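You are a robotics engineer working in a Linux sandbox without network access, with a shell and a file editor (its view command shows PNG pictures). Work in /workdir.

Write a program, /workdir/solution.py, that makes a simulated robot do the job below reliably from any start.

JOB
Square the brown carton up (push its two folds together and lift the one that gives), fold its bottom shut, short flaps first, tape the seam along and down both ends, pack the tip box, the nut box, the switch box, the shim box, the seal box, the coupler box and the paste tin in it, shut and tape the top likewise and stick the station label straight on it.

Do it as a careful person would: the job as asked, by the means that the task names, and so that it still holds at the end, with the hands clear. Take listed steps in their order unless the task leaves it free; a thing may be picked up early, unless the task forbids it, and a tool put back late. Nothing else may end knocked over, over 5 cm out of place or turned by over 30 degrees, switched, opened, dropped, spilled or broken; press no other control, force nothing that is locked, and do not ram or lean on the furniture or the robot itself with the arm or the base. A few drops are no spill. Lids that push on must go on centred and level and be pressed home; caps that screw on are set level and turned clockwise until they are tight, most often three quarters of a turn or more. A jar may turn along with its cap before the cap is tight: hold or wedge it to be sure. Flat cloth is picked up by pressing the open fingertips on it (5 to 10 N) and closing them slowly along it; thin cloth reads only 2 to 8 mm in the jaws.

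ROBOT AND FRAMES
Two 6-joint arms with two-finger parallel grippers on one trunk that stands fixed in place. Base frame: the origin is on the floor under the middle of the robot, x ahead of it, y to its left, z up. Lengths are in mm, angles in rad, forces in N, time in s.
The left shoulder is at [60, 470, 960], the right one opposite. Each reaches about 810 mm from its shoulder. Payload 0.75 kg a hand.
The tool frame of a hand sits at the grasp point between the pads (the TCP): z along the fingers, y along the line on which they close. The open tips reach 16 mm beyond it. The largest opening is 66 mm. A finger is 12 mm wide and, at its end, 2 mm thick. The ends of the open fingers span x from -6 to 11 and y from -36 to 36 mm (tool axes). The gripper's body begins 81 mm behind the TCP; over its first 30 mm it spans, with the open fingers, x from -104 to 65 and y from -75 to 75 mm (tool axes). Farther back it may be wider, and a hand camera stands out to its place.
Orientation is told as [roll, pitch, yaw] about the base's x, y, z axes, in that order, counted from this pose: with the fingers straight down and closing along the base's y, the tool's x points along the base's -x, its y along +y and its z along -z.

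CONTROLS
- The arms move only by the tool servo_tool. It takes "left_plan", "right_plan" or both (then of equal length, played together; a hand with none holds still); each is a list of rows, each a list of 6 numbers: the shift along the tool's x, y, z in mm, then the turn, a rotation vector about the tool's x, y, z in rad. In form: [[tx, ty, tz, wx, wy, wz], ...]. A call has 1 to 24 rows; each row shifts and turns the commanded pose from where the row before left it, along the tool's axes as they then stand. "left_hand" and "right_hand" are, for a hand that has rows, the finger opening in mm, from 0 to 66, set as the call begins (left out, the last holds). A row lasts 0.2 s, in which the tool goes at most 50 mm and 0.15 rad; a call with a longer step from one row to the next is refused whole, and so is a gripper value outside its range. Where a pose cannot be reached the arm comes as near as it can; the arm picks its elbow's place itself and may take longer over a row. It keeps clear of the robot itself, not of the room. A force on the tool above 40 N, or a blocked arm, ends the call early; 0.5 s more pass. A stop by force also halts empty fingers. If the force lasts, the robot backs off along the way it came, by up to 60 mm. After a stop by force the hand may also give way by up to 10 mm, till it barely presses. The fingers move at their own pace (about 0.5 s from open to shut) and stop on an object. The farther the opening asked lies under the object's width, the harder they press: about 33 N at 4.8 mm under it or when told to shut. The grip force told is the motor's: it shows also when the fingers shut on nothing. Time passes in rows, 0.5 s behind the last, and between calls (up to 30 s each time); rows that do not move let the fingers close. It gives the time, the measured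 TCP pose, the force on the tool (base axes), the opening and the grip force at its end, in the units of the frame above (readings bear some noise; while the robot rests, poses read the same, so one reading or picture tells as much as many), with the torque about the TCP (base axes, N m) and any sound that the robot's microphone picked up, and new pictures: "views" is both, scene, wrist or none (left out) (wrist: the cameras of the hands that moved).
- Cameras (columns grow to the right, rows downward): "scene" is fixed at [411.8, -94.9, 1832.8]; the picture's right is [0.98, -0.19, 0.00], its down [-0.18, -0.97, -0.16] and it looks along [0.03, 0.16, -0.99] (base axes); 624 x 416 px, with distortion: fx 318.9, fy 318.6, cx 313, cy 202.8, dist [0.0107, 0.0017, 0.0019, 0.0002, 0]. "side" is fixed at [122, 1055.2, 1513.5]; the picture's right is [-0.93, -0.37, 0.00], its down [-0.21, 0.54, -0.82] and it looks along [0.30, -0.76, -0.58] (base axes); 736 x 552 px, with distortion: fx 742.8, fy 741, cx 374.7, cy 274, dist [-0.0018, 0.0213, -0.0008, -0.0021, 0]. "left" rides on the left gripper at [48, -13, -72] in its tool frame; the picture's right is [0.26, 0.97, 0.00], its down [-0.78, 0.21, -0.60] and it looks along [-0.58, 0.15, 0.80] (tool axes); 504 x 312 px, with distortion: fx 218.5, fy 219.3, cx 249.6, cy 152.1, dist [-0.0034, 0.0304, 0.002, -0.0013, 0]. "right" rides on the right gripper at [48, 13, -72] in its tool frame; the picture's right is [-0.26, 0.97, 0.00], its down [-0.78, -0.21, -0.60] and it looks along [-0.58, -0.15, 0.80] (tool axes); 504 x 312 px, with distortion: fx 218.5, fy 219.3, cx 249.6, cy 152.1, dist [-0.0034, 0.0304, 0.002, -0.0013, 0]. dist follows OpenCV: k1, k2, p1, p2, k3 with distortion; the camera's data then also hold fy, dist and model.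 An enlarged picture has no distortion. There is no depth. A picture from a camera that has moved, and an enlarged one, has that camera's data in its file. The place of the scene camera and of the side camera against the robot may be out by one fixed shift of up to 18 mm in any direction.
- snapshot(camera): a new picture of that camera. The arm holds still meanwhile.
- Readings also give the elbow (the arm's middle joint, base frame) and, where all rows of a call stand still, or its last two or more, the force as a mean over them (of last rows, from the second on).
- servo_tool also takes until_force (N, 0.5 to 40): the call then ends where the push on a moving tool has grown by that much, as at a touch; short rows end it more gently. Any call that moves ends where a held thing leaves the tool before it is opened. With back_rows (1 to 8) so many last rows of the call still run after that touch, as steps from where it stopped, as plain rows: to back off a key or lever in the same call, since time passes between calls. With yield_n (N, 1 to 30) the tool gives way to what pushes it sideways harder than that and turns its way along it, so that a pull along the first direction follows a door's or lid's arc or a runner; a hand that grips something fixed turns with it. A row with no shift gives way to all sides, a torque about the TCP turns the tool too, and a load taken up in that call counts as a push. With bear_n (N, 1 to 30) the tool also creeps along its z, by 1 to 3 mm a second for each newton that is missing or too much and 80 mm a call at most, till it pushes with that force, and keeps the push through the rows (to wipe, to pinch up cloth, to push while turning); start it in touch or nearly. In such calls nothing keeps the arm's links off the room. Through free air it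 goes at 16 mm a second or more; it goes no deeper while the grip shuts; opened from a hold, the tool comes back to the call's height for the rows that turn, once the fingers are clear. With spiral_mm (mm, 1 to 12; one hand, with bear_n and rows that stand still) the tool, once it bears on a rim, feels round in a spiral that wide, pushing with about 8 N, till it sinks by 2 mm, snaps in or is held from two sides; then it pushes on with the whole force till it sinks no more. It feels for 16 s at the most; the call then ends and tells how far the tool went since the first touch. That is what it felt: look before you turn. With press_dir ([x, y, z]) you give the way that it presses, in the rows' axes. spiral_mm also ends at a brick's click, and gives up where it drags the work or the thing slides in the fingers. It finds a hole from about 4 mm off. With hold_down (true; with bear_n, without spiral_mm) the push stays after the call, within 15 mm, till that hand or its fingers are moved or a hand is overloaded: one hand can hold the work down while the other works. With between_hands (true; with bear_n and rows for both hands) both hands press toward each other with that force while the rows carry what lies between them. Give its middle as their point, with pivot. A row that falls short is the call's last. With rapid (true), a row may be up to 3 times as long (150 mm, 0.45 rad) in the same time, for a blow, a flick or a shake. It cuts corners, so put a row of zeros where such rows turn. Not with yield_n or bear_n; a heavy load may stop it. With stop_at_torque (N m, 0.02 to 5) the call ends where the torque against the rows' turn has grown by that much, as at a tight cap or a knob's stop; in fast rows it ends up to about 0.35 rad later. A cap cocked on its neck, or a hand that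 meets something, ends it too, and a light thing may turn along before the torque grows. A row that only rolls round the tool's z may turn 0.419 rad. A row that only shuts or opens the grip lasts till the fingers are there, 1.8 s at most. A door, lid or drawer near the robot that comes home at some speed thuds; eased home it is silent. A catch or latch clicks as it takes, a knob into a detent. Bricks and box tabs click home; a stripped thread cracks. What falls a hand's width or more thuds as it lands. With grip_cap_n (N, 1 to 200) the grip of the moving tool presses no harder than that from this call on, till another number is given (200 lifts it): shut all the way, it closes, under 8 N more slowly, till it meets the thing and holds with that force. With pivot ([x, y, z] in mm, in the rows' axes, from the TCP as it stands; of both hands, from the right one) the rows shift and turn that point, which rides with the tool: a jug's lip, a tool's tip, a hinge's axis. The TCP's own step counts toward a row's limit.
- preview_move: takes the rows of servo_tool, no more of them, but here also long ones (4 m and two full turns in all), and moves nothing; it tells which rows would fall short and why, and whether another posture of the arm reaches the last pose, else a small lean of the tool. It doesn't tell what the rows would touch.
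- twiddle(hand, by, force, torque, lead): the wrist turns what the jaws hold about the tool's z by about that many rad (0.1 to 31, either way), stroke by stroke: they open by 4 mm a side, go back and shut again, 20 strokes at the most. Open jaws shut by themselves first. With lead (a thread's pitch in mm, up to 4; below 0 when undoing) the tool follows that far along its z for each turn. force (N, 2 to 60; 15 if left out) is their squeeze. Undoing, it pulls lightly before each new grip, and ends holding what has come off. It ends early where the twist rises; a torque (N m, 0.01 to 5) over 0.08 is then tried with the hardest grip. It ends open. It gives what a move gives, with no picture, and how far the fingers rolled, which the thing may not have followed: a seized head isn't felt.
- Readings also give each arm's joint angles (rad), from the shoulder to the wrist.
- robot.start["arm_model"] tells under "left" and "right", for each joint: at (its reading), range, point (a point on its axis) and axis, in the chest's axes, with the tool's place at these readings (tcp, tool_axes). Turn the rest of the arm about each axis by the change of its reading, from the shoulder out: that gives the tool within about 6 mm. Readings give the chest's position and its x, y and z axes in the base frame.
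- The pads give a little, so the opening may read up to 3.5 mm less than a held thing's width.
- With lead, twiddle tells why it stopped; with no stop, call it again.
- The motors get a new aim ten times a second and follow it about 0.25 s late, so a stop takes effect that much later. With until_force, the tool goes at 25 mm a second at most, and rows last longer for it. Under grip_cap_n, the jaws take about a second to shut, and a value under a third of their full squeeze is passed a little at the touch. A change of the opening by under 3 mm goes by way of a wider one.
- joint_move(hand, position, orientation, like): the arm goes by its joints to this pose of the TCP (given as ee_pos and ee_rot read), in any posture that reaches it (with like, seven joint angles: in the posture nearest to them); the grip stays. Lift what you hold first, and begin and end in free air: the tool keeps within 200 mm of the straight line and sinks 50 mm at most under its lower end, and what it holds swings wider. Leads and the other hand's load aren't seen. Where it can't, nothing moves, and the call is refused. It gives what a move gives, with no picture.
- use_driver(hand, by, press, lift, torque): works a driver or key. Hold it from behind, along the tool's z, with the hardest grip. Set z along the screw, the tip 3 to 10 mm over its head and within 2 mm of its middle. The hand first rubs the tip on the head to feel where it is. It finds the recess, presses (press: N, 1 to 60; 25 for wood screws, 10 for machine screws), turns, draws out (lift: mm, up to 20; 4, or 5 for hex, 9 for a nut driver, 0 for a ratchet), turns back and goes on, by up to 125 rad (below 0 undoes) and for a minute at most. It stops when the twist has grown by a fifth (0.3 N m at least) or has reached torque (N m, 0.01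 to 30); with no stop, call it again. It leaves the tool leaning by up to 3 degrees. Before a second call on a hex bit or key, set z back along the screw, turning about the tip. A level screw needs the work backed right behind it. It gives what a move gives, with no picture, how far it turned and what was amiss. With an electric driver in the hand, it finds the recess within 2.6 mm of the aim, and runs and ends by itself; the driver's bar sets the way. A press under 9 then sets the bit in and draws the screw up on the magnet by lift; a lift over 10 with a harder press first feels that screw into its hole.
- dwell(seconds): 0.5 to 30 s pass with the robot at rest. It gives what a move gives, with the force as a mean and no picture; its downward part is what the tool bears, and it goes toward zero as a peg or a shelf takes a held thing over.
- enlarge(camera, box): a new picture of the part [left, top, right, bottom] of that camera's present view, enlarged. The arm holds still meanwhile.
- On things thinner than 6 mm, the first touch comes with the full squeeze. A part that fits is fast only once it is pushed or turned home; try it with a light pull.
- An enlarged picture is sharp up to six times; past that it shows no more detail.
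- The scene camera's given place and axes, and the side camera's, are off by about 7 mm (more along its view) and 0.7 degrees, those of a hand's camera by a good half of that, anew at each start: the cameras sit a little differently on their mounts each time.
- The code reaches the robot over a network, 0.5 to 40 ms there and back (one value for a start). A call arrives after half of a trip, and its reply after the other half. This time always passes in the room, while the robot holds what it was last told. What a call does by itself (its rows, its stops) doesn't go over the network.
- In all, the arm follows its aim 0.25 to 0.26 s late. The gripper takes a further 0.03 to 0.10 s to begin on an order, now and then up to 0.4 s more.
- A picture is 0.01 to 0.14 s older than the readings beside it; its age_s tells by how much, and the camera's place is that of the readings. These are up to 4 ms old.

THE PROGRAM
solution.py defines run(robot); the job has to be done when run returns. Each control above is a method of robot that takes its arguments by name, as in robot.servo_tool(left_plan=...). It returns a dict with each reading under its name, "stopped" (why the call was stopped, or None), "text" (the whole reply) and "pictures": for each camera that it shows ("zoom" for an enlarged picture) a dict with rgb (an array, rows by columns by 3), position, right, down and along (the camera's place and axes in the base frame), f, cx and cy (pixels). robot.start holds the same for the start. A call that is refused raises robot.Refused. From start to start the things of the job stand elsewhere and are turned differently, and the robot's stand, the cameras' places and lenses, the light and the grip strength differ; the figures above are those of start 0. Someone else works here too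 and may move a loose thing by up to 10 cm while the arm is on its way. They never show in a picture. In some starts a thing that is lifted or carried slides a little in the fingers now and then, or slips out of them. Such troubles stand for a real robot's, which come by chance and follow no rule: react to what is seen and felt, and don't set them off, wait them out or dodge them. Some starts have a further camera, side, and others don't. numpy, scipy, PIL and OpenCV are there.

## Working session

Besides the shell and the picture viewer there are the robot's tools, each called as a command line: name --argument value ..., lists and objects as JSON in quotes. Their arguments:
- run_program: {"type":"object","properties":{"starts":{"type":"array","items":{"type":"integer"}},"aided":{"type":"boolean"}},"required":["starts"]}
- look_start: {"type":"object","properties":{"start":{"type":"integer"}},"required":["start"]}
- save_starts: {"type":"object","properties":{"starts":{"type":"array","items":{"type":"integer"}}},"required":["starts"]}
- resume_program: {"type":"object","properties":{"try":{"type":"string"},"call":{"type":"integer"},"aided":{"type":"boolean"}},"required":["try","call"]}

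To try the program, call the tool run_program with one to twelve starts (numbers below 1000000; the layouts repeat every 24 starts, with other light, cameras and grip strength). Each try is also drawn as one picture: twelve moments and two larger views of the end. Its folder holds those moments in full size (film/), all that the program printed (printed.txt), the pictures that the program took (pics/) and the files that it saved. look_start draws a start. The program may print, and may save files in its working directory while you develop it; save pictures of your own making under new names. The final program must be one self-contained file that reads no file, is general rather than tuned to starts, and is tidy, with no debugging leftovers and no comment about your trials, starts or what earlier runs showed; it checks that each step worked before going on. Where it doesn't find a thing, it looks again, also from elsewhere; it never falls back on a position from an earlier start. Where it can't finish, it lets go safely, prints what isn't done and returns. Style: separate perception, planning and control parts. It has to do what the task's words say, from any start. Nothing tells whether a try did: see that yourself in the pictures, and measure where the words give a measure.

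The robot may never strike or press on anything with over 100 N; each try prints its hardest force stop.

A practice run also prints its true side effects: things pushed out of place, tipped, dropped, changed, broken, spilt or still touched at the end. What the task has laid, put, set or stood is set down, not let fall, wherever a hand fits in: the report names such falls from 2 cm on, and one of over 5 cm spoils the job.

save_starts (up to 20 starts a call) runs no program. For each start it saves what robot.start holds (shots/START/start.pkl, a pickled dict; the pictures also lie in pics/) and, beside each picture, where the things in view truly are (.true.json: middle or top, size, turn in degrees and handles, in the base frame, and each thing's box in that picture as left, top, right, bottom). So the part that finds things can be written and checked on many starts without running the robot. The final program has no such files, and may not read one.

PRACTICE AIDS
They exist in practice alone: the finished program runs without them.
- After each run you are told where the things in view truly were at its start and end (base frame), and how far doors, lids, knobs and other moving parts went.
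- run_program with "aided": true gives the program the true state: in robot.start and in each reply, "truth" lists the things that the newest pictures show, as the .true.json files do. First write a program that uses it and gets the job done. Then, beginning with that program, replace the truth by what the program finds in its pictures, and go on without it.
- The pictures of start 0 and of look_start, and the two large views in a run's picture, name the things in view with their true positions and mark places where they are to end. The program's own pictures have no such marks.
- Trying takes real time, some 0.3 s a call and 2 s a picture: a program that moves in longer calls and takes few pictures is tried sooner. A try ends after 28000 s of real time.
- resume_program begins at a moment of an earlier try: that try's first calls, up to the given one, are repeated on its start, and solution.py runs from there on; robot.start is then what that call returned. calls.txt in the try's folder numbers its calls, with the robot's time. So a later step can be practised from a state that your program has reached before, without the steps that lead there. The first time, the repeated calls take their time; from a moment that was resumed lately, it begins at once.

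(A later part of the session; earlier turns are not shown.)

run_program --starts '[48,49,50,51,28,53,54,55,56,57,58,59]' --aided true

```text
start 48: the program ran to its end; ended at 1018 s after 650 calls; force stops 0; side effects: none; picture: runs/063_start48/film.png
truly, at the start (base frame, mm): brown carton middle [417.0, 128.0, 742.0], turned -85.0 degrees; tip box middle [384.0, 328.0, 756.0], turned -64.0 degrees; brown carton inside top [372.0, 125.0, 828.0], turned -85.0 degrees; nut box middle [384.0, 428.0, 758.0], turned -70.0 degrees; switch box middle [450.0, 334.0, 754.0], turned -89.0 degrees; shim box middle [479.0, 428.0, 751.0], turned -85.0 degrees; seal box middle [545.0, 310.0, 755.0], turned -95.0 degrees; coupler box middle [551.0, 404.0, 755.0], turned -109.0 degrees; paste tin middle [641.0, 255.0, 757.0], turned -64.0 degrees; station label middle [633.0, -436.0, 815.0], turned -86.0 degrees; brown carton back bottom flap middle [337.0, -49.0, 752.0], turned to 0.0 degrees (shut 90.0, open 0.0); brown carton right bottom flap middle [344.0, -84.0, 745.0], turned to -0.0 degrees (shut 90.0, open 0.0); brown carton front bottom flap middle [323.0, 120.0, 742.0], turned to 0.0 degrees (shut 90.0, open 0.0); brown carton left bottom flap middle [324.0, 156.0, 749.0], turned to 0.0 degrees (shut 90.0, open 0.0); brown carton back wall middle [431.0, -41.0, 752.0], turned to 178.0 degrees (shut 90.0, open 0.0); brown carton right wall middle [434.0, -76.0, 745.0], turned to 2.0 degrees (shut 90.0, open 0.0)
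truly, at the end (base frame, mm): brown carton middle [490.0, 9.0, 792.0], turned -34.0 degrees; tip box middle [406.0, 12.0, 763.0], turned 145.0 degrees; brown carton inside top [441.0, -63.0, 748.0], turned -34.0 degrees; nut box middle [372.0, -36.0, 765.0], turned 145.0 degrees; switch box middle [412.0, -109.0, 759.0], turned 146.0 degrees; shim box middle [480.0, -18.0, 754.0], turned 146.0 degrees; seal box middle [481.0, -145.0, 762.0], turned -34.0 degrees; coupler box middle [444.0, -62.0, 758.0], turned -35.0 degrees; paste tin middle [517.0, -90.0, 764.0], turned -37.0 degrees; station label middle [414.0, -103.0, 845.0], turned -126.0 degrees
truly, parts that move: brown carton back bottom flap turns from 90 (shut) to 0 (open) degrees: 0 at the start, 0 to 90.3 on the way, 90 at the end; brown carton right bottom flap turns from 90 (shut) to 0 (open) degrees: -0 at the start, -0 to 124.6 on the way, 89.8 at the end; brown carton front bottom flap turns from 90 (shut) to 0 (open) degrees: 0 at the start, 0 to 90.3 on the way, 90 at the end; brown carton left bottom flap turns from 90 (shut) to 0 (open) degrees: 0 at the start, 0 to 125.2 on the way, 89.7 at the end; brown carton back wall turns from 90 (shut) to 0 (open) degrees: 178 at the start, 45 to 178 on the way, 91.4 at the end; brown carton right wall turns from 90 (shut) to 0 (open) degrees: 2 at the start, 2 to 135 on the way, 88.6 at the end; brown carton left wall turns from 90 (shut) to 0 (open) degrees: 2 at the start, 2 to 135 on the way, 88.6 at the end; brown carton left top flap turns from 90 (shut) to 0 (open) degrees: 0 at the start, 0 to 126.4 on the way, 90 at the end
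OK t=1018 real=1489

start 49: the program ran to its end; ended at 1044 s after 670 calls; force stops 0; side effects: none; picture: runs/063_start49/film.png
truly, at the start (base frame, mm): brown carton middle [452.0, 100.0, 742.0], turned -91.0 degrees; tip box middle [288.0, 334.0, 756.0], turned -100.0 degrees; brown carton inside top [407.0, 100.0, 828.0], turned -91.0 degrees; nut box middle [279.0, 430.0, 758.0], turned -86.0 degrees; switch box middle [383.0, 351.0, 754.0], turned -70.0 degrees; shim box middle [388.0, 443.0, 751.0], turned -87.0 degrees; seal box middle [487.0, 292.0, 755.0], turned -53.0 degrees; coupler box middle [464.0, 432.0, 755.0], turned -69.0 degrees; paste tin middle [563.0, 382.0, 757.0], turned -63.0 degrees; station label middle [332.0, -458.0, 815.0], turned -126.0 degrees; brown carton back bottom flap middle [356.0, -69.0, 752.0], turned to 0.0 degrees (shut 90.0, open 0.0); brown carton front bottom flap middle [358.0, 101.0, 742.0], turned to 0.0 degrees (shut 90.0, open 0.0); brown carton right bottom flap middle [359.0, -104.0, 745.0], turned to -0.0 degrees (shut 90.0, open 0.0); brown carton left bottom flap middle [362.0, 136.0, 749.0], turned to 0.0 degrees (shut 90.0, open 0.0); brown carton back wall middle [450.0, -70.0, 752.0], turned to 178.0 degrees (shut 90.0, open 0.0); brown carton right wall middle [449.0, -105.0, 745.0], turned to 2.0 degrees (shut 90.0, open 0.0)
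truly, at the end (base frame, mm): brown carton middle [450.0, 18.0, 792.0], turned -37.0 degrees; tip box middle [368.0, 32.0, 763.0], turned -38.0 degrees; brown carton inside top [397.0, -51.0, 748.0], turned -37.0 degrees; nut box middle [330.0, -17.0, 765.0], turned 143.0 degrees; switch box middle [366.0, -96.0, 759.0], turned 148.0 degrees; shim box middle [436.0, -8.0, 754.0], turned 139.0 degrees; seal box middle [434.0, -139.0, 762.0], turned -32.0 degrees; coupler box middle [400.0, -52.0, 758.0], turned 143.0 degrees; paste tin middle [474.0, -79.0, 764.0], turned -9.0 degrees; station label middle [372.0, -84.0, 845.0], turned 54.0 degrees; label feeder middle [353.0, -474.0, 777.0], turned -126.0 degrees; red tape gun middle [428.0, -286.0, 769.0], turned -8.0 degrees
truly, parts that move: brown carton back bottom flap turns from 90 (shut) to 0 (open) degrees: 0 at the start, 0 to 90.3 on the way, 90 at the end; brown carton front bottom flap turns from 90 (shut) to 0 (open) degrees: 0 at the start, 0 to 90.3 on the way, 90 at the end; brown carton right bottom flap turns from 90 (shut) to 0 (open) degrees: -0 at the start, -0 to 123.1 on the way, 89.7 at the end; brown carton left bottom flap turns from 90 (shut) to 0 (open) degrees: 0 at the start, 0 to 126.4 on the way, 89.7 at the end; brown carton back wall turns from 90 (shut) to 0 (open) degrees: 178 at the start, 45 to 178 on the way, 91.8 at the end; brown carton right wall turns from 90 (shut) to 0 (open) degrees: 2 at the start, 2 to 135 on the way, 88.2 at the end; brown carton left wall turns from 90 (shut) to 0 (open) degrees: 2 at the start, 2 to 135 on the way, 88.2 at the end; brown carton left top flap turns from 90 (shut) to 0 (open) degrees: 0 at the start, 0 to 127.2 on the way, 90 at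 the end
While packing the switch box: a move ended early (stopped in row 6 (left hand): the held thing left the tool; the commanded pose is now the measured one)
OK t=1044 real=1563

start 50: the program ran to its end; ended at 1069 s after 732 calls; force stops 0; side effects: spares label is still touched; picture: runs/063_start50/film.png
truly, at the start (base frame, mm): brown carton middle [379.0, 104.0, 742.0], turned -77.0 degrees; tip box middle [273.0, 320.0, 756.0], turned -83.0 degrees; brown carton inside top [336.0, 94.0, 828.0], turned -77.0 degrees; nut box middle [281.0, 405.0, 758.0], turned -92.0 degrees; switch box middle [383.0, 299.0, 754.0], turned -83.0 degrees; shim box middle [359.0, 402.0, 751.0], turned -85.0 degrees; seal box middle [475.0, 345.0, 755.0], turned -87.0 degrees; coupler box middle [474.0, 448.0, 755.0], turned -100.0 degrees; paste tin middle [553.0, 299.0, 757.0], turned -118.0 degrees; station label middle [495.0, -450.0, 815.0], turned -77.0 degrees; brown carton front bottom flap middle [288.0, 83.0, 742.0], turned to 0.0 degrees (shut 90.0, open 0.0); brown carton left bottom flap middle [284.0, 118.0, 749.0], turned to 0.0 degrees (shut 90.0, open 0.0); brown carton back bottom flap middle [325.0, -82.0, 752.0], turned to 0.0 degrees (shut 90.0, open 0.0); brown carton left wall middle [372.0, 138.0, 749.0], turned to 2.0 degrees (shut 90.0, open 0.0); brown carton back wall middle [416.0, -62.0, 752.0], turned to 178.0 degrees (shut 90.0, open 0.0); brown carton front top flap middle [471.0, 124.0, 742.0], turned to 0.0 degrees (shut 90.0, open 0.0)
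truly, at the end (base frame, mm): brown carton middle [427.0, 19.0, 792.0], turned -36.0 degrees; tip box middle [343.0, 33.0, 763.0], turned 144.0 degrees; brown carton inside top [376.0, -50.0, 748.0], turned -36.0 degrees; nut box middle [307.0, -19.0, 765.0], turned 144.0 degrees; switch box middle [347.0, -92.0, 759.0], turned 148.0 degrees; shim box middle [414.0, -7.0, 754.0], turned 142.0 degrees; seal box middle [412.0, -136.0, 762.0], turned -33.0 degrees; coupler box middle [380.0, -50.0, 760.0], turned -36.0 degrees; paste tin middle [450.0, -74.0, 764.0], turned -62.0 degrees; station label middle [470.0, -458.0, 937.0], turned -78.0 degrees; label feeder middle [521.0, -444.0, 777.0], turned -77.0 degrees; red tape gun middle [459.0, -260.0, 769.0], turned 6.0 degrees; brown carton right top flap middle [441.0, -100.0, 839.0], turned to 90.0 degrees (shut 90.0, open 0.0); brown carton right wall middle [476.0, -125.0, 792.0], turned to 87.8 degrees (shut 90.0, open 0.0); brown carton back wall middle [329.0, -124.0, 792.0], turned to 92.2 degrees (shut 90.0, open 0.0); brown carton back top flap middle [355.0, -89.0, 843.0], turned to 90.1 degrees (shut 90.0, open 0.0)
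truly, parts that move: brown carton front bottom flap turns from 90 (shut) to 0 (open) degrees: 0 at the start, 0 to 90.3 on the way, 90 at the end; brown carton left bottom flap turns from 90 (shut) to 0 (open) degrees: 0 at the start, 0 to 122.8 on the way, 89.7 at the end; brown carton back bottom flap turns from 90 (shut) to 0 (open) degrees: 0 at the start, 0 to 90.3 on the way, 90 at the end; brown carton left wall turns from 90 (shut) to 0 (open) degrees: 2 at the start, 2 to 135 on the way, 87.8 at the end; brown carton back wall turns from 90 (shut) to 0 (open) degrees: 178 at the start, 45 to 178 on the way, 92.2 at the end; brown carton front top flap turns from 90 (shut) to 0 (open) degrees: 0 at the start, 0 to 90.3 on the way, 90.3 at the end; brown carton back top flap turns from 90 (shut) to 0 (open) degrees: 0 at the start, 0 to 90.3 on the way, 90.1 at the end; brown carton left top flap turns from 90 (shut) to 0 (open) degrees: 0 at the start, 0 to 127.2 on the way, 90 at the end
While sticking the label on: the right arm has no free way
While sticking the label on: the right arm has no free way
While sticking the label on: the right arm has no free way
While sticking the label on: the right arm has no free way
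While sticking the label on: the right arm has no free way
While sticking the label on: the right arm has no free way
While sticking the label on: the right arm has no free way
While sticking the label on: the right arm has no free way
FAIL 24 sticking the label on Failed('sticking the label on') line ['attempt:1465'] call 655

start 51: the program ran to its end; ended at 547 s after 377 calls; force stops 0; side effects: none; picture: runs/063_start51/film.png
truly, at the start (base frame, mm): brown carton middle [423.0, 117.0, 742.0], turned -82.0 degrees; tip box middle [386.0, 308.0, 756.0], turned -97.0 degrees; brown carton inside top [379.0, 111.0, 828.0], turned -82.0 degrees; nut box middle [398.0, 410.0, 758.0], turned -94.0 degrees; switch box middle [475.0, 322.0, 754.0], turned -90.0 degrees; shim box middle [487.0, 418.0, 751.0], turned -65.0 degrees; seal box middle [560.0, 327.0, 755.0], turned -112.0 degrees; coupler box middle [583.0, 424.0, 755.0], turned -78.0 degrees; paste tin middle [654.0, 222.0, 757.0], turned -94.0 degrees; station label middle [403.0, -458.0, 815.0], turned -101.0 degrees; brown carton back bottom flap middle [353.0, -64.0, 752.0], turned to 0.0 degrees (shut 90.0, open 0.0); brown carton right bottom flap middle [361.0, -98.0, 745.0], turned to -0.0 degrees (shut 90.0, open 0.0); brown carton front bottom flap middle [330.0, 105.0, 742.0], turned to 0.0 degrees (shut 90.0, open 0.0); brown carton left bottom flap middle [329.0, 140.0, 749.0], turned to 0.0 degrees (shut 90.0, open 0.0); brown carton back wall middle [446.0, -51.0, 752.0], turned to 178.0 degrees (shut 90.0, open 0.0); brown carton left wall middle [419.0, 152.0, 749.0], turned to 2.0 degrees (shut 90.0, open 0.0)
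truly, at the end (base frame, mm): brown carton middle [405.0, -144.0, 876.0], turned -26.0 degrees; tip box middle [386.0, 308.0, 756.0], turned -97.0 degrees; brown carton inside top [443.0, -66.0, 921.0], turned -26.0 degrees; nut box middle [398.0, 410.0, 758.0], turned -94.0 degrees; switch box middle [475.0, 322.0, 754.0], turned -90.0 degrees; shim box middle [487.0, 418.0, 751.0], turned -65.0 degrees; seal box middle [560.0, 327.0, 755.0], turned -112.0 degrees; coupler box middle [583.0, 424.0, 755.0], turned -78.0 degrees; paste tin middle [654.0, 222.0, 757.0], turned -94.0 degrees; station label middle [403.0, -458.0, 815.0], turned -101.0 degrees; brown carton left wall middle [336.0, -13.0, 876.0], turned to 88.0 degrees (shut 90.0, open 0.0); brown carton left bottom flap middle [374.0, -33.0, 923.0], turned to 90.0 degrees (shut 90.0, open 0.0); brown carton left top flap middle [336.0, -13.0, 787.0], turned to -0.0 degrees (shut 90.0, open 0.0); brown carton front bottom flap middle [424.0, -105.0, 927.0], turned to 90.2 degrees (shut 90.0, open 0.0); brown carton back bottom flap middle [467.0, -29.0, 927.0], turned to 90.3 degrees (shut 90.0, open 0.0); brown carton back wall middle [487.0, 10.0, 876.0], turned to 92.0 degrees (shut 90.0, open 0.0)
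truly, parts that move: brown carton back bottom flap turns from 90 (shut) to 0 (open) degrees: 0 at the start, 0 to 90.3 on the way, 90.3 at the end; brown carton right bottom flap turns from 90 (shut) to 0 (open) degrees: -0 at the start, -0 to 123.7 on the way, 90 at the end; brown carton front bottom flap turns from 90 (shut) to 0 (open) degrees: 0 at the start, -0.3 to 90.3 on the way, 90.2 at the end; brown carton left bottom flap turns from 90 (shut) to 0 (open) degrees: 0 at the start, 0 to 118.5 on the way, 90 at the end; brown carton back wall turns from 90 (shut) to 0 (open) degrees: 178 at the start, 45 to 178 on the way, 92 at the end; brown carton left wall turns from 90 (shut) to 0 (open) degrees: 2 at the start, 2 to 135 on the way, 88 at the end; brown carton right wall turns from 90 (shut) to 0 (open) degrees: 2 at the start, 2 to 135 on the way, 88 at the end; brown carton left top flap turns from 90 (shut) to 0 (open) degrees: 0 at the start, 0 to 0 on the way, -0 at the end
While finding the things: the carton was out of sight
While sliding the carton back: the right hand has no room to work
While sliding the carton back: the right hand has no room to work
While sliding the carton back: the right hand has no room to work
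While sliding the carton back: the right hand has no room to work
While sliding the carton back: the right hand has no room to work
While sliding the carton back: the right hand has no room to work
While sliding the carton back: the right hand has no room to work
While sliding the carton back: the right hand has no room to work
FAIL 9 sliding the carton back Failed('sliding the carton back') line ['attempt:1465'] call 372

start 28: the program ran to its end; ended at 400 s after 264 calls; force stops 0; side effects: spares gun is still touched; picture: runs/063_start28/film.png
truly, at the start (base frame, mm): brown carton middle [437.0, 98.0, 742.0], turned -87.0 degrees; tip box middle [391.0, 321.0, 756.0], turned -92.0 degrees; brown carton inside top [392.0, 96.0, 828.0], turned -87.0 degrees; nut box middle [405.0, 417.0, 758.0], turned -105.0 degrees; switch box middle [465.0, 307.0, 754.0], turned -100.0 degrees; shim box middle [476.0, 424.0, 751.0], turned -87.0 degrees; seal box middle [558.0, 285.0, 755.0], turned -78.0 degrees; coupler box middle [555.0, 400.0, 755.0], turned -61.0 degrees; paste tin middle [650.0, 223.0, 757.0], turned -118.0 degrees; station label middle [416.0, -462.0, 815.0], turned -77.0 degrees; brown carton back bottom flap middle [353.0, -77.0, 752.0], turned to 0.0 degrees (shut 90.0, open 0.0); brown carton right bottom flap middle [359.0, -112.0, 745.0], turned to -0.0 degrees (shut 90.0, open 0.0); brown carton left wall middle [435.0, 133.0, 749.0], turned to 2.0 degrees (shut 90.0, open 0.0); brown carton left bottom flap middle [345.0, 128.0, 749.0], turned to 0.0 degrees (shut 90.0, open 0.0); brown carton front bottom flap middle [343.0, 93.0, 742.0], turned to 0.0 degrees (shut 90.0, open 0.0); brown carton back wall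 middle [446.0, -71.0, 752.0], turned to 178.0 degrees (shut 90.0, open 0.0)
truly, at the end (base frame, mm): brown carton middle [405.0, -127.0, 876.0], turned -26.0 degrees; tip box middle [391.0, 321.0, 756.0], turned -92.0 degrees; brown carton inside top [443.0, -49.0, 921.0], turned -26.0 degrees; nut box middle [405.0, 417.0, 758.0], turned -105.0 degrees; switch box middle [465.0, 307.0, 754.0], turned -100.0 degrees; shim box middle [476.0, 424.0, 751.0], turned -87.0 degrees; seal box middle [558.0, 285.0, 755.0], turned -78.0 degrees; coupler box middle [555.0, 400.0, 755.0], turned -61.0 degrees; paste tin middle [650.0, 223.0, 757.0], turned -118.0 degrees; station label middle [416.0, -462.0, 815.0], turned -77.0 degrees; red tape gun middle [593.0, -174.0, 1083.0], turned -6.0 degrees; brown carton right bottom flap middle [516.0, -83.0, 923.0], turned to 90.0 degrees (shut 90.0, open 0.0); brown carton front bottom flap middle [424.0, -88.0, 927.0], turned to 90.2 degrees (shut 90.0, open 0.0); brown carton right wall middle [555.0, -102.0, 876.0], turned to 88.6 degrees (shut 90.0, open 0.0); brown carton back bottom flap middle [465.0, -11.0, 927.0], turned to 90.3 degrees (shut 90.0, open 0.0); brown carton left bottom flap middle [373.0, -16.0, 923.0], turned to 90.0 degrees (shut 90.0, open 0.0)
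truly, parts that move: brown carton back bottom flap turns from 90 (shut) to 0 (open) degrees: 0 at the start, 0 to 90.3 on the way, 90.3 at the end; brown carton right bottom flap turns from 90 (shut) to 0 (open) degrees: -0 at the start, -0 to 121.7 on the way, 90 at the end; brown carton left wall turns from 90 (shut) to 0 (open) degrees: 2 at the start, 2 to 135 on the way, 88.6 at the end; brown carton left bottom flap turns from 90 (shut) to 0 (open) degrees: 0 at the start, 0 to 126.4 on the way, 90 at the end; brown carton front bottom flap turns from 90 (shut) to 0 (open) degrees: 0 at the start, -0.1 to 90.3 on the way, 90.2 at the end; brown carton back wall turns from 90 (shut) to 0 (open) degrees: 178 at the start, 45 to 178 on the way, 91.4 at the end; brown carton right wall turns from 90 (shut) to 0 (open) degrees: 2 at the start, 2 to 135 on the way, 88.6 at the end; brown carton left top flap turns from 90 (shut) to 0 (open) degrees: 0 at the start, 0 to 0 on the way, -0 at the end
While putting the tape gun back: the right hand has no room to work
While putting the tape gun back: the right hand has no room to work
While putting the tape gun back: the right hand has no room to work
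While putting the tape gun back: the right hand has no room to work
While putting the tape gun back: the right hand has no room to work
While putting the tape gun back: the right hand has no room to work
While putting the tape gun back: the right hand has no room to work
While putting the tape gun back: the right hand has no room to work
FAIL 8 putting the tape gun back Failed('putting the tape gun back') line ['attempt:1465'] call 262

start 53: the program ran to its end; ended at 1124 s after 704 calls; force stops 0; side effects: none; picture: runs/063_start53/film.png
truly, at the start (base frame, mm): tip box middle [288.0, 299.0, 756.0], turned -112.0 degrees; brown carton inside top [312.0, 97.0, 828.0], turned -69.0 degrees; nut box middle [286.0, 423.0, 758.0], turned -112.0 degrees; switch box middle [375.0, 305.0, 754.0], turned -68.0 degrees; shim box middle [398.0, 400.0, 751.0], turned -88.0 degrees; seal box middle [469.0, 326.0, 755.0], turned -81.0 degrees; coupler box middle [494.0, 426.0, 755.0], turned -119.0 degrees; paste tin middle [551.0, 310.0, 757.0], turned -92.0 degrees; station label middle [328.0, -451.0, 815.0], turned -120.0 degrees; brown carton back bottom flap middle [327.0, -80.0, 752.0], turned to 0.0 degrees (shut 90.0, open 0.0); brown carton front bottom flap middle [266.0, 79.0, 742.0], turned to 0.0 degrees (shut 90.0, open 0.0); brown carton right bottom flap middle [343.0, -111.0, 745.0], turned to -0.0 degrees (shut 90.0, open 0.0); brown carton back wall middle [414.0, -46.0, 752.0], turned to 178.0 degrees (shut 90.0, open 0.0); brown carton left bottom flap middle [257.0, 113.0, 749.0], turned to 0.0 degrees (shut 90.0, open 0.0); brown carton right wall middle [427.0, -79.0, 745.0], turned to 2.0 degrees (shut 90.0,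 open 0.0); brown carton left wall middle [341.0, 145.0, 749.0], turned to 2.0 degrees (shut 90.0, open 0.0)
truly, at the end (base frame, mm): brown carton middle [455.0, 25.0, 792.0], turned -35.0 degrees; tip box middle [367.0, 36.0, 763.0], turned 143.0 degrees; nut box middle [331.0, -11.0, 765.0], turned -36.0 degrees; switch box middle [372.0, -88.0, 759.0], turned 146.0 degrees; shim box middle [443.0, 1.0, 754.0], turned 141.0 degrees; seal box middle [442.0, -128.0, 762.0], turned -27.0 degrees; coupler box middle [406.0, -42.0, 760.0], turned -35.0 degrees; station label middle [373.0, -77.0, 845.0], turned 55.0 degrees; label feeder middle [350.0, -464.0, 777.0], turned -120.0 degrees
truly, parts that move: brown carton back bottom flap turns from 90 (shut) to 0 (open) degrees: 0 at the start, 0 to 90.3 on the way, 90 at the end; brown carton front bottom flap turns from 90 (shut) to 0 (open) degrees: 0 at the start, 0 to 90.3 on the way, 90 at the end; brown carton right bottom flap turns from 90 (shut) to 0 (open) degrees: -0 at the start, -0 to 122.1 on the way, 89.7 at the end; brown carton back wall turns from 90 (shut) to 0 (open) degrees: 178 at the start, 45 to 178 on the way, 89.6 at the end; brown carton left bottom flap turns from 90 (shut) to 0 (open) degrees: 0 at the start, 0 to 123.7 on the way, 89.7 at the end; brown carton right wall turns from 90 (shut) to 0 (open) degrees: 2 at the start, 2 to 135 on the way, 90.4 at the end; brown carton left wall turns from 90 (shut) to 0 (open) degrees: 2 at the start, 2 to 135 on the way, 90.4 at the end; brown carton left top flap turns from 90 (shut) to 0 (open) degrees: 0 at the start, 0 to 126.2 on the way, 89.9 at the end
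While squaring the carton up: the carton did not stay open
OK t=1124 real=1649

start 54: the program ran to its end; ended at 1022 s after 636 calls; force stops 0; side effects: none; picture: runs/063_start54/film.png
truly, at the start (base frame, mm): brown carton middle [416.0, 124.0, 742.0], turned -96.0 degrees; tip box middle [300.0, 326.0, 756.0], turned -60.0 degrees; brown carton inside top [372.0, 129.0, 828.0], turned -96.0 degrees; nut box middle [308.0, 440.0, 758.0], turned -101.0 degrees; switch box middle [378.0, 305.0, 754.0], turned -92.0 degrees; shim box middle [382.0, 391.0, 751.0], turned -81.0 degrees; seal box middle [456.0, 304.0, 755.0], turned -77.0 degrees; coupler box middle [453.0, 412.0, 755.0], turned -76.0 degrees; paste tin middle [540.0, 364.0, 757.0], turned -106.0 degrees; station label middle [334.0, -469.0, 815.0], turned -114.0 degrees; brown carton back bottom flap middle [305.0, -35.0, 752.0], turned to 0.0 degrees (shut 90.0, open 0.0); brown carton right bottom flap middle [305.0, -70.0, 745.0], turned to -0.0 degrees (shut 90.0, open 0.0); brown carton back wall middle [398.0, -45.0, 752.0], turned to 178.0 degrees (shut 90.0, open 0.0); brown carton right wall middle [394.0, -80.0, 745.0], turned to 2.0 degrees (shut 90.0, open 0.0); brown carton front bottom flap middle [323.0, 134.0, 742.0], turned to 0.0 degrees (shut 90.0, open 0.0); brown carton left bottom flap middle [331.0, 169.0, 749.0], turned to 0.0 degrees (shut 90.0, open 0.0)
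truly, at the end (base frame, mm): brown carton middle [441.0, 27.0, 792.0], turned -35.0 degrees; tip box middle [356.0, 39.0, 763.0], turned 145.0 degrees; brown carton inside top [392.0, -45.0, 748.0], turned -35.0 degrees; nut box middle [319.0, -16.0, 765.0], turned -36.0 degrees; switch box middle [363.0, -90.0, 759.0], turned 148.0 degrees; shim box middle [427.0, 3.0, 754.0], turned 142.0 degrees; seal box middle [428.0, -130.0, 762.0], turned -30.0 degrees; coupler box middle [393.0, -44.0, 760.0], turned 146.0 degrees; paste tin middle [464.0, -72.0, 764.0], turned -20.0 degrees; station label middle [368.0, -76.0, 845.0], turned 55.0 degrees; label feeder middle [358.0, -480.0, 777.0], turned -114.0 degrees; red tape gun middle [424.0, -278.0, 769.0], turned 4.0 degrees
truly, parts that move: brown carton back bottom flap turns from 90 (shut) to 0 (open) degrees: 0 at the start, 0 to 90.3 on the way, 90 at the end; brown carton right bottom flap turns from 90 (shut) to 0 (open) degrees: -0 at the start, -0 to 123.3 on the way, 89.7 at the end; brown carton back wall turns from 90 (shut) to 0 (open) degrees: 178 at the start, 45 to 178 on the way, 91.3 at the end; brown carton right wall turns from 90 (shut) to 0 (open) degrees: 2 at the start, 2 to 135 on the way, 88.7 at the end; brown carton front bottom flap turns from 90 (shut) to 0 (open) degrees: 0 at the start, 0 to 90.3 on the way, 90 at the end; brown carton left bottom flap turns from 90 (shut) to 0 (open) degrees: 0 at the start, 0 to 123.7 on the way, 89.7 at the end; brown carton left wall turns from 90 (shut) to 0 (open) degrees: 2 at the start, 2 to 135 on the way, 88.7 at the end; brown carton back top flap turns from 90 (shut) to 0 (open) degrees: 0 at the start, 0 to 90.3 on the way, 90.1 at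 the end
OK t=1022 real=1532

start 55: the program ran to its end; ended at 1038 s after 652 calls; force stops 0; side effects: none; picture: runs/063_start55/film.png
truly, at the start (base frame, mm): brown carton middle [343.0, 112.0, 742.0], turned -76.0 degrees; tip box middle [295.0, 316.0, 756.0], turned -87.0 degrees; brown carton inside top [299.0, 101.0, 828.0], turned -76.0 degrees; nut box middle [309.0, 432.0, 758.0], turned -92.0 degrees; switch box middle [391.0, 309.0, 754.0], turned -102.0 degrees; shim box middle [377.0, 441.0, 751.0], turned -86.0 degrees; seal box middle [482.0, 294.0, 755.0], turned -95.0 degrees; coupler box middle [467.0, 407.0, 755.0], turned -86.0 degrees; paste tin middle [565.0, 326.0, 757.0], turned -58.0 degrees; station label middle [365.0, -486.0, 815.0], turned -106.0 degrees; brown carton front bottom flap middle [252.0, 89.0, 742.0], turned to 0.0 degrees (shut 90.0, open 0.0); brown carton left bottom flap middle [247.0, 124.0, 749.0], turned to 0.0 degrees (shut 90.0, open 0.0); brown carton left wall middle [334.0, 146.0, 749.0], turned to 2.0 degrees (shut 90.0, open 0.0); brown carton back bottom flap middle [292.0, -76.0, 752.0], turned to 0.0 degrees (shut 90.0, open 0.0); brown carton back wall middle [383.0, -53.0, 752.0], turned to 178.0 degrees (shut 90.0, open 0.0); brown carton front top flap middle [434.0, 134.0, 742.0], turned to 0.0 degrees (shut 90.0, open 0.0)
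truly, at the end (base frame, mm): brown carton middle [441.0, 17.0, 792.0], turned -35.0 degrees; tip box middle [357.0, 28.0, 763.0], turned 145.0 degrees; nut box middle [322.0, -25.0, 765.0], turned -34.0 degrees; switch box middle [366.0, -97.0, 761.0], turned -34.0 degrees; shim box middle [430.0, -11.0, 754.0], turned 146.0 degrees; seal box middle [432.0, -139.0, 762.0], turned -29.0 degrees; coupler box middle [396.0, -54.0, 760.0], turned 145.0 degrees; paste tin middle [474.0, -77.0, 764.0], turned 0.0 degrees; station label middle [370.0, -86.0, 845.0], turned 55.0 degrees; label feeder middle [390.0, -494.0, 777.0], turned -106.0 degrees; red tape gun middle [449.0, -318.0, 769.0], turned 5.0 degrees
truly, parts that move: brown carton front bottom flap turns from 90 (shut) to 0 (open) degrees: 0 at the start, 0 to 90.3 on the way, 90 at the end; brown carton left bottom flap turns from 90 (shut) to 0 (open) degrees: 0 at the start, 0 to 122.3 on the way, 89.7 at the end; brown carton left wall turns from 90 (shut) to 0 (open) degrees: 2 at the start, 2 to 135 on the way, 88.5 at the end; brown carton back bottom flap turns from 90 (shut) to 0 (open) degrees: 0 at the start, -0.1 to 90.3 on the way, 90 at the end; brown carton back wall turns from 90 (shut) to 0 (open) degrees: 178 at the start, 45 to 178 on the way, 91.5 at the end; brown carton front top flap turns from 90 (shut) to 0 (open) degrees: 0 at the start, 0 to 90.3 on the way, 90.2 at the end; brown carton left top flap turns from 90 (shut) to 0 (open) degrees: 0 at the start, 0 to 124 on the way, 90 at the end; brown carton back top flap turns from 90 (shut) to 0 (open) degrees: 0 at the start, -0.5 to 90.3 on the way, 90.1 at the end
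OK t=1038 real=1579

start 56: the program ran to its end; ended at 1007 s after 638 calls; force stops 0; side effects: none; picture: runs/063_start56/film.png
truly, at the start (base frame, mm): brown carton middle [360.0, 100.0, 742.0], turned -81.0 degrees; tip box middle [293.0, 298.0, 756.0], turned -108.0 degrees; brown carton inside top [316.0, 94.0, 828.0], turned -81.0 degrees; nut box middle [287.0, 401.0, 758.0], turned -80.0 degrees; switch box middle [364.0, 322.0, 754.0], turned -89.0 degrees; shim box middle [359.0, 444.0, 751.0], turned -92.0 degrees; seal box middle [437.0, 293.0, 755.0], turned -64.0 degrees; coupler box middle [424.0, 398.0, 755.0], turned -98.0 degrees; paste tin middle [505.0, 401.0, 757.0], turned -80.0 degrees; station label middle [516.0, -462.0, 815.0], turned -119.0 degrees; brown carton front bottom flap middle [268.0, 86.0, 742.0], turned to 0.0 degrees (shut 90.0, open 0.0); brown carton back bottom flap middle [293.0, -82.0, 752.0], turned to 0.0 degrees (shut 90.0, open 0.0); brown carton left bottom flap middle [266.0, 122.0, 749.0], turned to 0.0 degrees (shut 90.0, open 0.0); brown carton back wall middle [386.0, -68.0, 752.0], turned to 178.0 degrees (shut 90.0, open 0.0); brown carton right bottom flap middle [302.0, -116.0, 745.0], turned to -0.0 degrees (shut 90.0, open 0.0); brown carton left wall middle [355.0, 135.0, 749.0], turned to 2.0 degrees (shut 90.0, open 0.0)
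truly, at the end (base frame, mm): brown carton middle [445.0, 15.0, 792.0], turned -34.0 degrees; tip box middle [359.0, 22.0, 763.0], turned -34.0 degrees; brown carton inside top [396.0, -57.0, 748.0], turned -34.0 degrees; switch box middle [369.0, -102.0, 759.0], turned -34.0 degrees; shim box middle [433.0, -13.0, 754.0], turned -34.0 degrees; seal box middle [438.0, -140.0, 762.0], turned -34.0 degrees; coupler box middle [400.0, -57.0, 758.0], turned -34.0 degrees; paste tin middle [471.0, -80.0, 764.0], turned 38.0 degrees; station label middle [377.0, -95.0, 845.0], turned -123.0 degrees; label feeder middle [538.0, -473.0, 777.0], turned -118.0 degrees; red tape gun middle [461.0, -314.0, 769.0], turned -6.0 degrees
truly, parts that move: brown carton front bottom flap turns from 90 (shut) to 0 (open) degrees: 0 at the start, -0.1 to 90.3 on the way, 90 at the end; brown carton back bottom flap turns from 90 (shut) to 0 (open) degrees: 0 at the start, -0.3 to 90.3 on the way, 90 at the end; brown carton left bottom flap turns from 90 (shut) to 0 (open) degrees: 0 at the start, 0 to 121.4 on the way, 89.7 at the end; brown carton back wall turns from 90 (shut) to 0 (open) degrees: 178 at the start, 45 to 178 on the way, 91.9 at the end; brown carton right bottom flap turns from 90 (shut) to 0 (open) degrees: -0 at the start, -0 to 126.8 on the way, 89.7 at the end; brown carton left wall turns from 90 (shut) to 0 (open) degrees: 2 at the start, 2 to 135 on the way, 88.1 at the end; brown carton right wall turns from 90 (shut) to 0 (open) degrees: 2 at the start, 2 to 135 on the way, 88.1 at the end; brown carton left top flap turns from 90 (shut) to 0 (open) degrees: 0 at the start, 0 to 124.2 on the way, 90 at the end
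OK t=1006 real=1538

start 57: the program ran to its end; ended at 1047 s after 660 calls; force stops 0; side effects: none; picture: runs/063_start57/film.png
truly, at the start (base frame, mm): brown carton middle [396.0, 128.0, 742.0], turned -86.0 degrees; tip box middle [299.0, 306.0, 756.0], turned -80.0 degrees; brown carton inside top [352.0, 125.0, 828.0], turned -86.0 degrees; nut box middle [284.0, 444.0, 758.0], turned -80.0 degrees; switch box middle [378.0, 305.0, 754.0], turned -92.0 degrees; shim box middle [373.0, 393.0, 751.0], turned -73.0 degrees; seal box middle [481.0, 328.0, 755.0], turned -109.0 degrees; coupler box middle [501.0, 416.0, 755.0], turned -107.0 degrees; paste tin middle [563.0, 332.0, 757.0], turned -91.0 degrees; station label middle [398.0, -496.0, 815.0], turned -76.0 degrees; brown carton back bottom flap middle [314.0, -48.0, 752.0], turned to 0.0 degrees (shut 90.0, open 0.0); brown carton front bottom flap middle [303.0, 122.0, 742.0], turned to 0.0 degrees (shut 90.0, open 0.0); brown carton back wall middle [408.0, -41.0, 752.0], turned to 178.0 degrees (shut 90.0, open 0.0); brown carton left bottom flap middle [304.0, 157.0, 749.0], turned to 0.0 degrees (shut 90.0, open 0.0); brown carton left wall middle [394.0, 163.0, 749.0], turned to 2.0 degrees (shut 90.0, open 0.0); brown carton back top flap middle [502.0, -35.0, 752.0], turned to 0.0 degrees (shut 90.0, open 0.0)
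truly, at the end (base frame, mm): brown carton middle [444.0, 27.0, 792.0], turned -30.0 degrees; tip box middle [353.0, 30.0, 763.0], turned 149.0 degrees; brown carton inside top [400.0, -48.0, 748.0], turned -30.0 degrees; nut box middle [326.0, -23.0, 765.0], turned 151.0 degrees; switch box middle [372.0, -95.0, 759.0], turned -30.0 degrees; shim box middle [433.0, 2.0, 754.0], turned 144.0 degrees; seal box middle [445.0, -130.0, 762.0], turned -22.0 degrees; coupler box middle [402.0, -47.0, 758.0], turned -30.0 degrees; paste tin middle [474.0, -65.0, 764.0], turned -30.0 degrees; station label middle [384.0, -91.0, 845.0], turned -121.0 degrees; label feeder middle [424.0, -489.0, 777.0], turned -76.0 degrees
truly, parts that move: brown carton back bottom flap turns from 90 (shut) to 0 (open) degrees: 0 at the start, 0 to 90.3 on the way, 90 at the end; brown carton front bottom flap turns from 90 (shut) to 0 (open) degrees: 0 at the start, 0 to 90.3 on the way, 90 at the end; brown carton back wall turns from 90 (shut) to 0 (open) degrees: 178 at the start, 45 to 178 on the way, 90.2 at the end; brown carton left bottom flap turns from 90 (shut) to 0 (open) degrees: 0 at the start, 0 to 126.1 on the way, 89.7 at the end; brown carton left wall turns from 90 (shut) to 0 (open) degrees: 2 at the start, 2 to 135 on the way, 89.8 at the end; brown carton back top flap turns from 90 (shut) to 0 (open) degrees: 0 at the start, 0 to 90.3 on the way, 90.1 at the end; brown carton left top flap turns from 90 (shut) to 0 (open) degrees: 0 at the start, 0 to 126.5 on the way, 90 at the end; brown carton front top flap turns from 90 (shut) to 0 (open) degrees: 0 at the start, 0 to 90.3 on the way, 90.2 at the end
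While packing the shim box: a move ended early (stopped in row 6 (left hand): the held thing left the tool; the commanded pose is now the measured one)
OK t=1047 real=1564

start 58: the program ran to its end; ended at 1051 s after 666 calls; force stops 0; side effects: none; picture: runs/063_start58/film.png
truly, at the start (base frame, mm): brown carton middle [407.0, 118.0, 742.0], turned -98.0 degrees; tip box middle [308.0, 338.0, 756.0], turned -92.0 degrees; brown carton inside top [363.0, 124.0, 828.0], turned -98.0 degrees; nut box middle [302.0, 427.0, 758.0], turned -98.0 degrees; switch box middle [394.0, 312.0, 754.0], turned -86.0 degrees; shim box middle [378.0, 424.0, 751.0], turned -83.0 degrees; seal box middle [458.0, 305.0, 755.0], turned -88.0 degrees; coupler box middle [481.0, 445.0, 755.0], turned -105.0 degrees; paste tin middle [525.0, 332.0, 757.0], turned -84.0 degrees; station label middle [328.0, -471.0, 815.0], turned -122.0 degrees; brown carton back bottom flap middle [291.0, -37.0, 752.0], turned to 0.0 degrees (shut 90.0, open 0.0); brown carton back wall middle [383.0, -50.0, 752.0], turned to 178.0 degrees (shut 90.0, open 0.0); brown carton front bottom flap middle [314.0, 131.0, 742.0], turned to 0.0 degrees (shut 90.0, open 0.0); brown carton left bottom flap middle [322.0, 165.0, 749.0], turned to 0.0 degrees (shut 90.0, open 0.0); brown carton back top flap middle [476.0, -63.0, 752.0], turned to 0.0 degrees (shut 90.0, open 0.0); brown carton left wall middle [412.0, 153.0, 749.0], turned to 2.0 degrees (shut 90.0, open 0.0)
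truly, at the end (base frame, mm): brown carton middle [453.0, 7.0, 792.0], turned -34.0 degrees; tip box middle [375.0, 14.0, 763.0], turned 148.0 degrees; brown carton inside top [405.0, -65.0, 748.0], turned -34.0 degrees; nut box middle [337.0, -37.0, 765.0], turned -34.0 degrees; switch box middle [380.0, -109.0, 759.0], turned -31.0 degrees; shim box middle [442.0, -20.0, 754.0], turned 146.0 degrees; seal box middle [445.0, -148.0, 762.0], turned -29.0 degrees; coupler box middle [409.0, -63.0, 760.0], turned -35.0 degrees; paste tin middle [481.0, -84.0, 764.0], turned 2.0 degrees; station label middle [382.0, -95.0, 845.0], turned 53.0 degrees; label feeder middle [338.0, -496.0, 777.0], turned -136.0 degrees; red tape gun middle [422.0, -304.0, 769.0], turned 11.0 degrees
truly, parts that move: brown carton back bottom flap turns from 90 (shut) to 0 (open) degrees: 0 at the start, -0.4 to 90.3 on the way, 90 at the end; brown carton back wall turns from 90 (shut) to 0 (open) degrees: 178 at the start, 45 to 178 on the way, 92.2 at the end; brown carton front bottom flap turns from 90 (shut) to 0 (open) degrees: 0 at the start, -0.3 to 90.3 on the way, 90 at the end; brown carton left bottom flap turns from 90 (shut) to 0 (open) degrees: 0 at the start, 0 to 123.9 on the way, 89.7 at the end; brown carton back top flap turns from 90 (shut) to 0 (open) degrees: 0 at the start, 0 to 90.3 on the way, 90.1 at the end; brown carton left wall turns from 90 (shut) to 0 (open) degrees: 2 at the start, 2 to 135 on the way, 87.8 at the end; brown carton left top flap turns from 90 (shut) to 0 (open) degrees: 0 at the start, 0 to 125.3 on the way, 90 at the end; brown carton front top flap turns from 90 (shut) to 0 (open) degrees: 0 at the start, 0 to 90.3 on the way, 90.2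 at the end
While sticking the label on: the station label has been moved
OK t=1051 real=1577

start 59: the program ran to its end; ended at 1117 s after 704 calls; force stops 0; side effects: none; picture: runs/063_start59/film.png
truly, at the start (base frame, mm): brown carton middle [446.0, 122.0, 742.0], turned -78.0 degrees; tip box middle [372.0, 305.0, 756.0], turned -83.0 degrees; brown carton inside top [402.0, 113.0, 828.0], turned -78.0 degrees; nut box middle [379.0, 447.0, 758.0], turned -86.0 degrees; switch box middle [501.0, 313.0, 754.0], turned -90.0 degrees; shim box middle [448.0, 405.0, 751.0], turned -98.0 degrees; seal box middle [577.0, 335.0, 755.0], turned -81.0 degrees; coupler box middle [615.0, 422.0, 755.0], turned -87.0 degrees; paste tin middle [660.0, 265.0, 757.0], turned -76.0 degrees; station label middle [420.0, -459.0, 815.0], turned -103.0 degrees; brown carton back bottom flap middle [388.0, -64.0, 752.0], turned to 0.0 degrees (shut 90.0, open 0.0); brown carton front bottom flap middle [354.0, 103.0, 742.0], turned to 0.0 degrees (shut 90.0, open 0.0); brown carton left bottom flap middle [351.0, 138.0, 749.0], turned to 0.0 degrees (shut 90.0, open 0.0); brown carton back wall middle [480.0, -45.0, 752.0], turned to 178.0 degrees (shut 90.0, open 0.0); brown carton left wall middle [439.0, 156.0, 749.0], turned to 2.0 degrees (shut 90.0, open 0.0); brown carton left top flap middle [527.0, 174.0, 749.0], turned to 0.0 degrees (shut 90.0, open 0.0)
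truly, at the end (base frame, mm): brown carton middle [490.0, 19.0, 792.0], turned -32.0 degrees; tip box middle [403.0, 23.0, 763.0], turned 148.0 degrees; nut box middle [366.0, -27.0, 765.0], turned 148.0 degrees; switch box middle [411.0, -102.0, 759.0], turned 150.0 degrees; shim box middle [475.0, -8.0, 754.0], turned -34.0 degrees; seal box middle [479.0, -136.0, 762.0], turned -30.0 degrees; coupler box middle [441.0, -54.0, 760.0], turned -32.0 degrees; paste tin middle [515.0, -73.0, 764.0], turned -78.0 degrees; station label middle [415.0, -87.0, 845.0], turned 57.0 degrees; label feeder middle [446.0, -465.0, 777.0], turned -103.0 degrees
truly, parts that move: brown carton back bottom flap turns from 90 (shut) to 0 (open) degrees: 0 at the start, 0 to 90.3 on the way, 90 at the end; brown carton front bottom flap turns from 90 (shut) to 0 (open) degrees: 0 at the start, 0 to 90.3 on the way, 90 at the end; brown carton left bottom flap turns from 90 (shut) to 0 (open) degrees: 0 at the start, 0 to 124.8 on the way, 89.7 at the end; brown carton back wall turns from 90 (shut) to 0 (open) degrees: 178 at the start, 45 to 178 on the way, 89.8 at the end; brown carton left wall turns from 90 (shut) to 0 (open) degrees: 2 at the start, 2 to 135 on the way, 90.2 at the end; brown carton left top flap turns from 90 (shut) to 0 (open) degrees: 0 at the start, 0 to 127.5 on the way, 90 at the end; brown carton right bottom flap turns from 90 (shut) to 0 (open) degrees: -0 at the start, -0 to 123.6 on the way, 89.7 at the end; brown carton front top flap turns from 90 (shut) to 0 (open) degrees: 0 at the start, 0 to 90.3 on the way, 90.2 at the end
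While packing the nut box: a move ended early (stopped in row 6 (left hand): the held thing left the tool; the commanded pose is now the measured one)
While fetching the tape gun: a move ended early (stopped in row 7 (right hand): the held thing left the tool; the commanded pose is now the measured one)
While sticking the label on: a move ended early (stopped in row 5 (right hand): the held thing left the tool; the commanded pose is now the measured one)
While sticking the label on: the label is still on the feeder
OK t=1117 real=1650
```

```bash
cd /workdir; for s in 50 51 28; do echo "== $s"; grep -n -m1 -B12 "PRINT While \(sticking\|sliding\|putting\)" runs/063_start$s/dev.txt | cut -c1-260; done
```

```text
== 50
633-[632 1041s]   mv r [ 446. -461.  830.] give [ 8.  1. 10.] F [ 8. -0.  3.] g0 C [378. -52. 144.  88.  -0.  nan  nan  nan  90.]
634-[633 1043s]   mv r [ 438. -462.  924.] give [ 1. -0. -1.] F [ 1. -2. -5.] g0 C [378. -52. 143.  88.   0.  nan  nan  90.  90.]
635-[633 1043s] pair 0.96 [0, 90, 180, 1, 35]
636-[634 1044s]   swing right [-0.15, -0.32, 2.57, -1.14, -0.34, 2.38] [0.21, -0.09, 2.23, -1.08, 0.17, 1.08] (0,) False
637-[634 1044s]   swing right [-0.15, -0.32, 2.57, -1.14, -0.34, 2.38] [0.56, 0.15, 1.89, -1.03, 0.68, -0.21] (1,) False
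638-[634 1044s]   swing right [-0.15, -0.32, 2.57, -1.14, -0.34, 2.38] [1.28, 0.62, 1.2, -0.92, 1.7, -2.81] () False
639-[634 1044s]   swing right [-0.15, -0.32, 2.57, -1.14, -0.34, 2.38] [0.21, -0.09, 2.23, -1.08, 0.17, 1.08] (0,) False
640-[634 1044s]   swing right [-0.15, -0.32, 2.57, -1.14, -0.34, 2.38] [0.56, 0.15, 1.89, -1.03, 0.68, -0.21] (1,) False
641-[634 1044s]   swing right [-0.15, -0.32, 2.57, -1.14, -0.34, 2.38] [1.28, 0.62, 1.2, -0.92, 1.7, -2.81] () False
642-[634 1044s]   swing right [-0.15, -0.32, 2.57, -1.14, -0.34, 2.38] [0.21, -0.09, 2.23, -1.08, 0.17, 1.08] (0,) False
643-[634 1044s]   swing right [-0.15, -0.32, 2.57, -1.14, -0.34, 2.38] [0.56, 0.15, 1.89, -1.03, 0.68, -0.21] (1,) False
644-[634 1044s]   swing right [-0.15, -0.32, 2.57, -1.14, -0.34, 2.38] [1.28, 0.62, 1.2, -0.92, 1.7, -2.81] () False
645:[634] PRINT While sticking the label on: the right arm has no free way
== 51
246-[313 476s]       roller [ 379.4  -88.4 -159.4] tilt -90 cant 57.3 skew 0.1 hold [-177.2   39.6   -0.7] 37.0 Fw 0.0
247-[314 477s]   mv r [ 571. -291.  768.] give [ 7.  2. 15.] F [-7. -2. 10.] g22 C [446. -67. 154.  92.   0.  nan  nan  nan  90.]
248-[314 477s]       roller [ 380.8  -83.3 -159.4] tilt -90 cant 57.3 skew 0.1 hold [-177.3   38.8   -0.7] 36.2 Fw 0.4
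249-[315 478s]   mv r [ 566. -292.  768.] give [2. 0. 3.] F [ 6.  2. -5.] g22 C [446. -67. 154.  92.   0.  nan  nan  nan  90.]
250-[316 480s]   mv r [ 565. -293.  767.] give [2. 0. 2.] F [ 5.  1. -4.] g50 C [446. -67. 154.  92.   0.  nan  nan  nan  90.]
251-[317 482s]   mv r [ 581. -291.  834.] give [ 0. -0. -1.] F [ 0.  0. -5.] g50 C [446. -67. 154.  92.   0.  nan  nan  nan  90.]
252-[318 482s] see tape gun True 0.89 39 [ 750.5 -300.3    7.5] ERR [2.9 8.8 0.5]
253-[326 492s] STEP 9 sliding the carton back
254-[326 492s] carry [432.  20.  92.] {}
255-[326 492s] plan left 0.85 ('touch_wall', {'spin': 180, 'out': (60, 60), 'first': 0, 'last': 20}, array([ 1.4,  0.4,  1.9,  1.6, -0.7, -1.1])) 0.5s slack 0.74 q2@3/20 step 0.31 room (19, 7, 'sph12@[383. 148. 912.]')
256-[327 494s]   mv l [ 348.  563. 1070.] give [-0. -0. -2.] F [-0.  0.  1.] g0 C 0
257-[330 499s] plan right -inf None 0.0s None
258:[330] PRINT While sliding the carton back: the right hand has no room to work
== 28
198-[233 362s]   mv r [ 209.   58. 1020.] give [ -6.   2. -11.] F [-6.  3.  0.] g23 C [445. -51. 154.  91.  -0.  90.  90.  90.  90.]
199-[233 362s]       roller [138.2   4.8 -46.9] tilt 52 cant -1.0 skew 0.5 hold [-181.3   33.7   -1.1] 32.4 Fw 6.0
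200-[234 364s]   mv r [ 213.   56. 1017.] give [-1. -3. -4.] F [-1. 12. -6.] g23 C [445. -51. 154.  91.  -0.  90.  90.  90.  90.]
201-[234 364s]       roller [145.1   6.2 -58. ] tilt 48 cant 0.0 skew -0.1 hold [-180.8   34.4   -0.9] 32.3 Fw 0.1
202-[235 364s]   mv r [ 212.   56. 1017.] give [-1. -3. -5.] F [ 0. 12. -5.] g23 C [445. -51. 154.  91.  -0.  90.  90.  90.  90.]
203-[235 364s]       roller [145.1   6.2 -58. ] tilt 48 cant 0.0 skew -0.1 hold [-180.7   34.1   -0.8] 32.3 Fw 0.1
204-[236 369s]   !! ['heard: snap']
205-[237 373s]   mv r [ 597. -130. 1059.] give [ 1.  2. -3.] F [-10.  -6.  -7.] g22 C [445. -51. 154.  91.   0.  90.  90.  90.  90.]
206-[237 373s]       roller [-150.4    6.2  -53.1] tilt 4 cant -1.8 skew -0.5 hold [-181.9   34.4   -6.9] 32.4 Fw 0.3
207-[238 375s]   mv l [ 465.   48. 1017.] give [ 1. -1.  2.] F [ 4. -3. -3.] g52 C [445. -50. 154.  91.  -0.  90.  90.  90.  90.]
208-[240 378s] STEP 8 putting the tape gun back
209-[240 378s] plan right -inf None 0.0s None
210:[240] PRINT While putting the tape gun back: the right hand has no room to work
```

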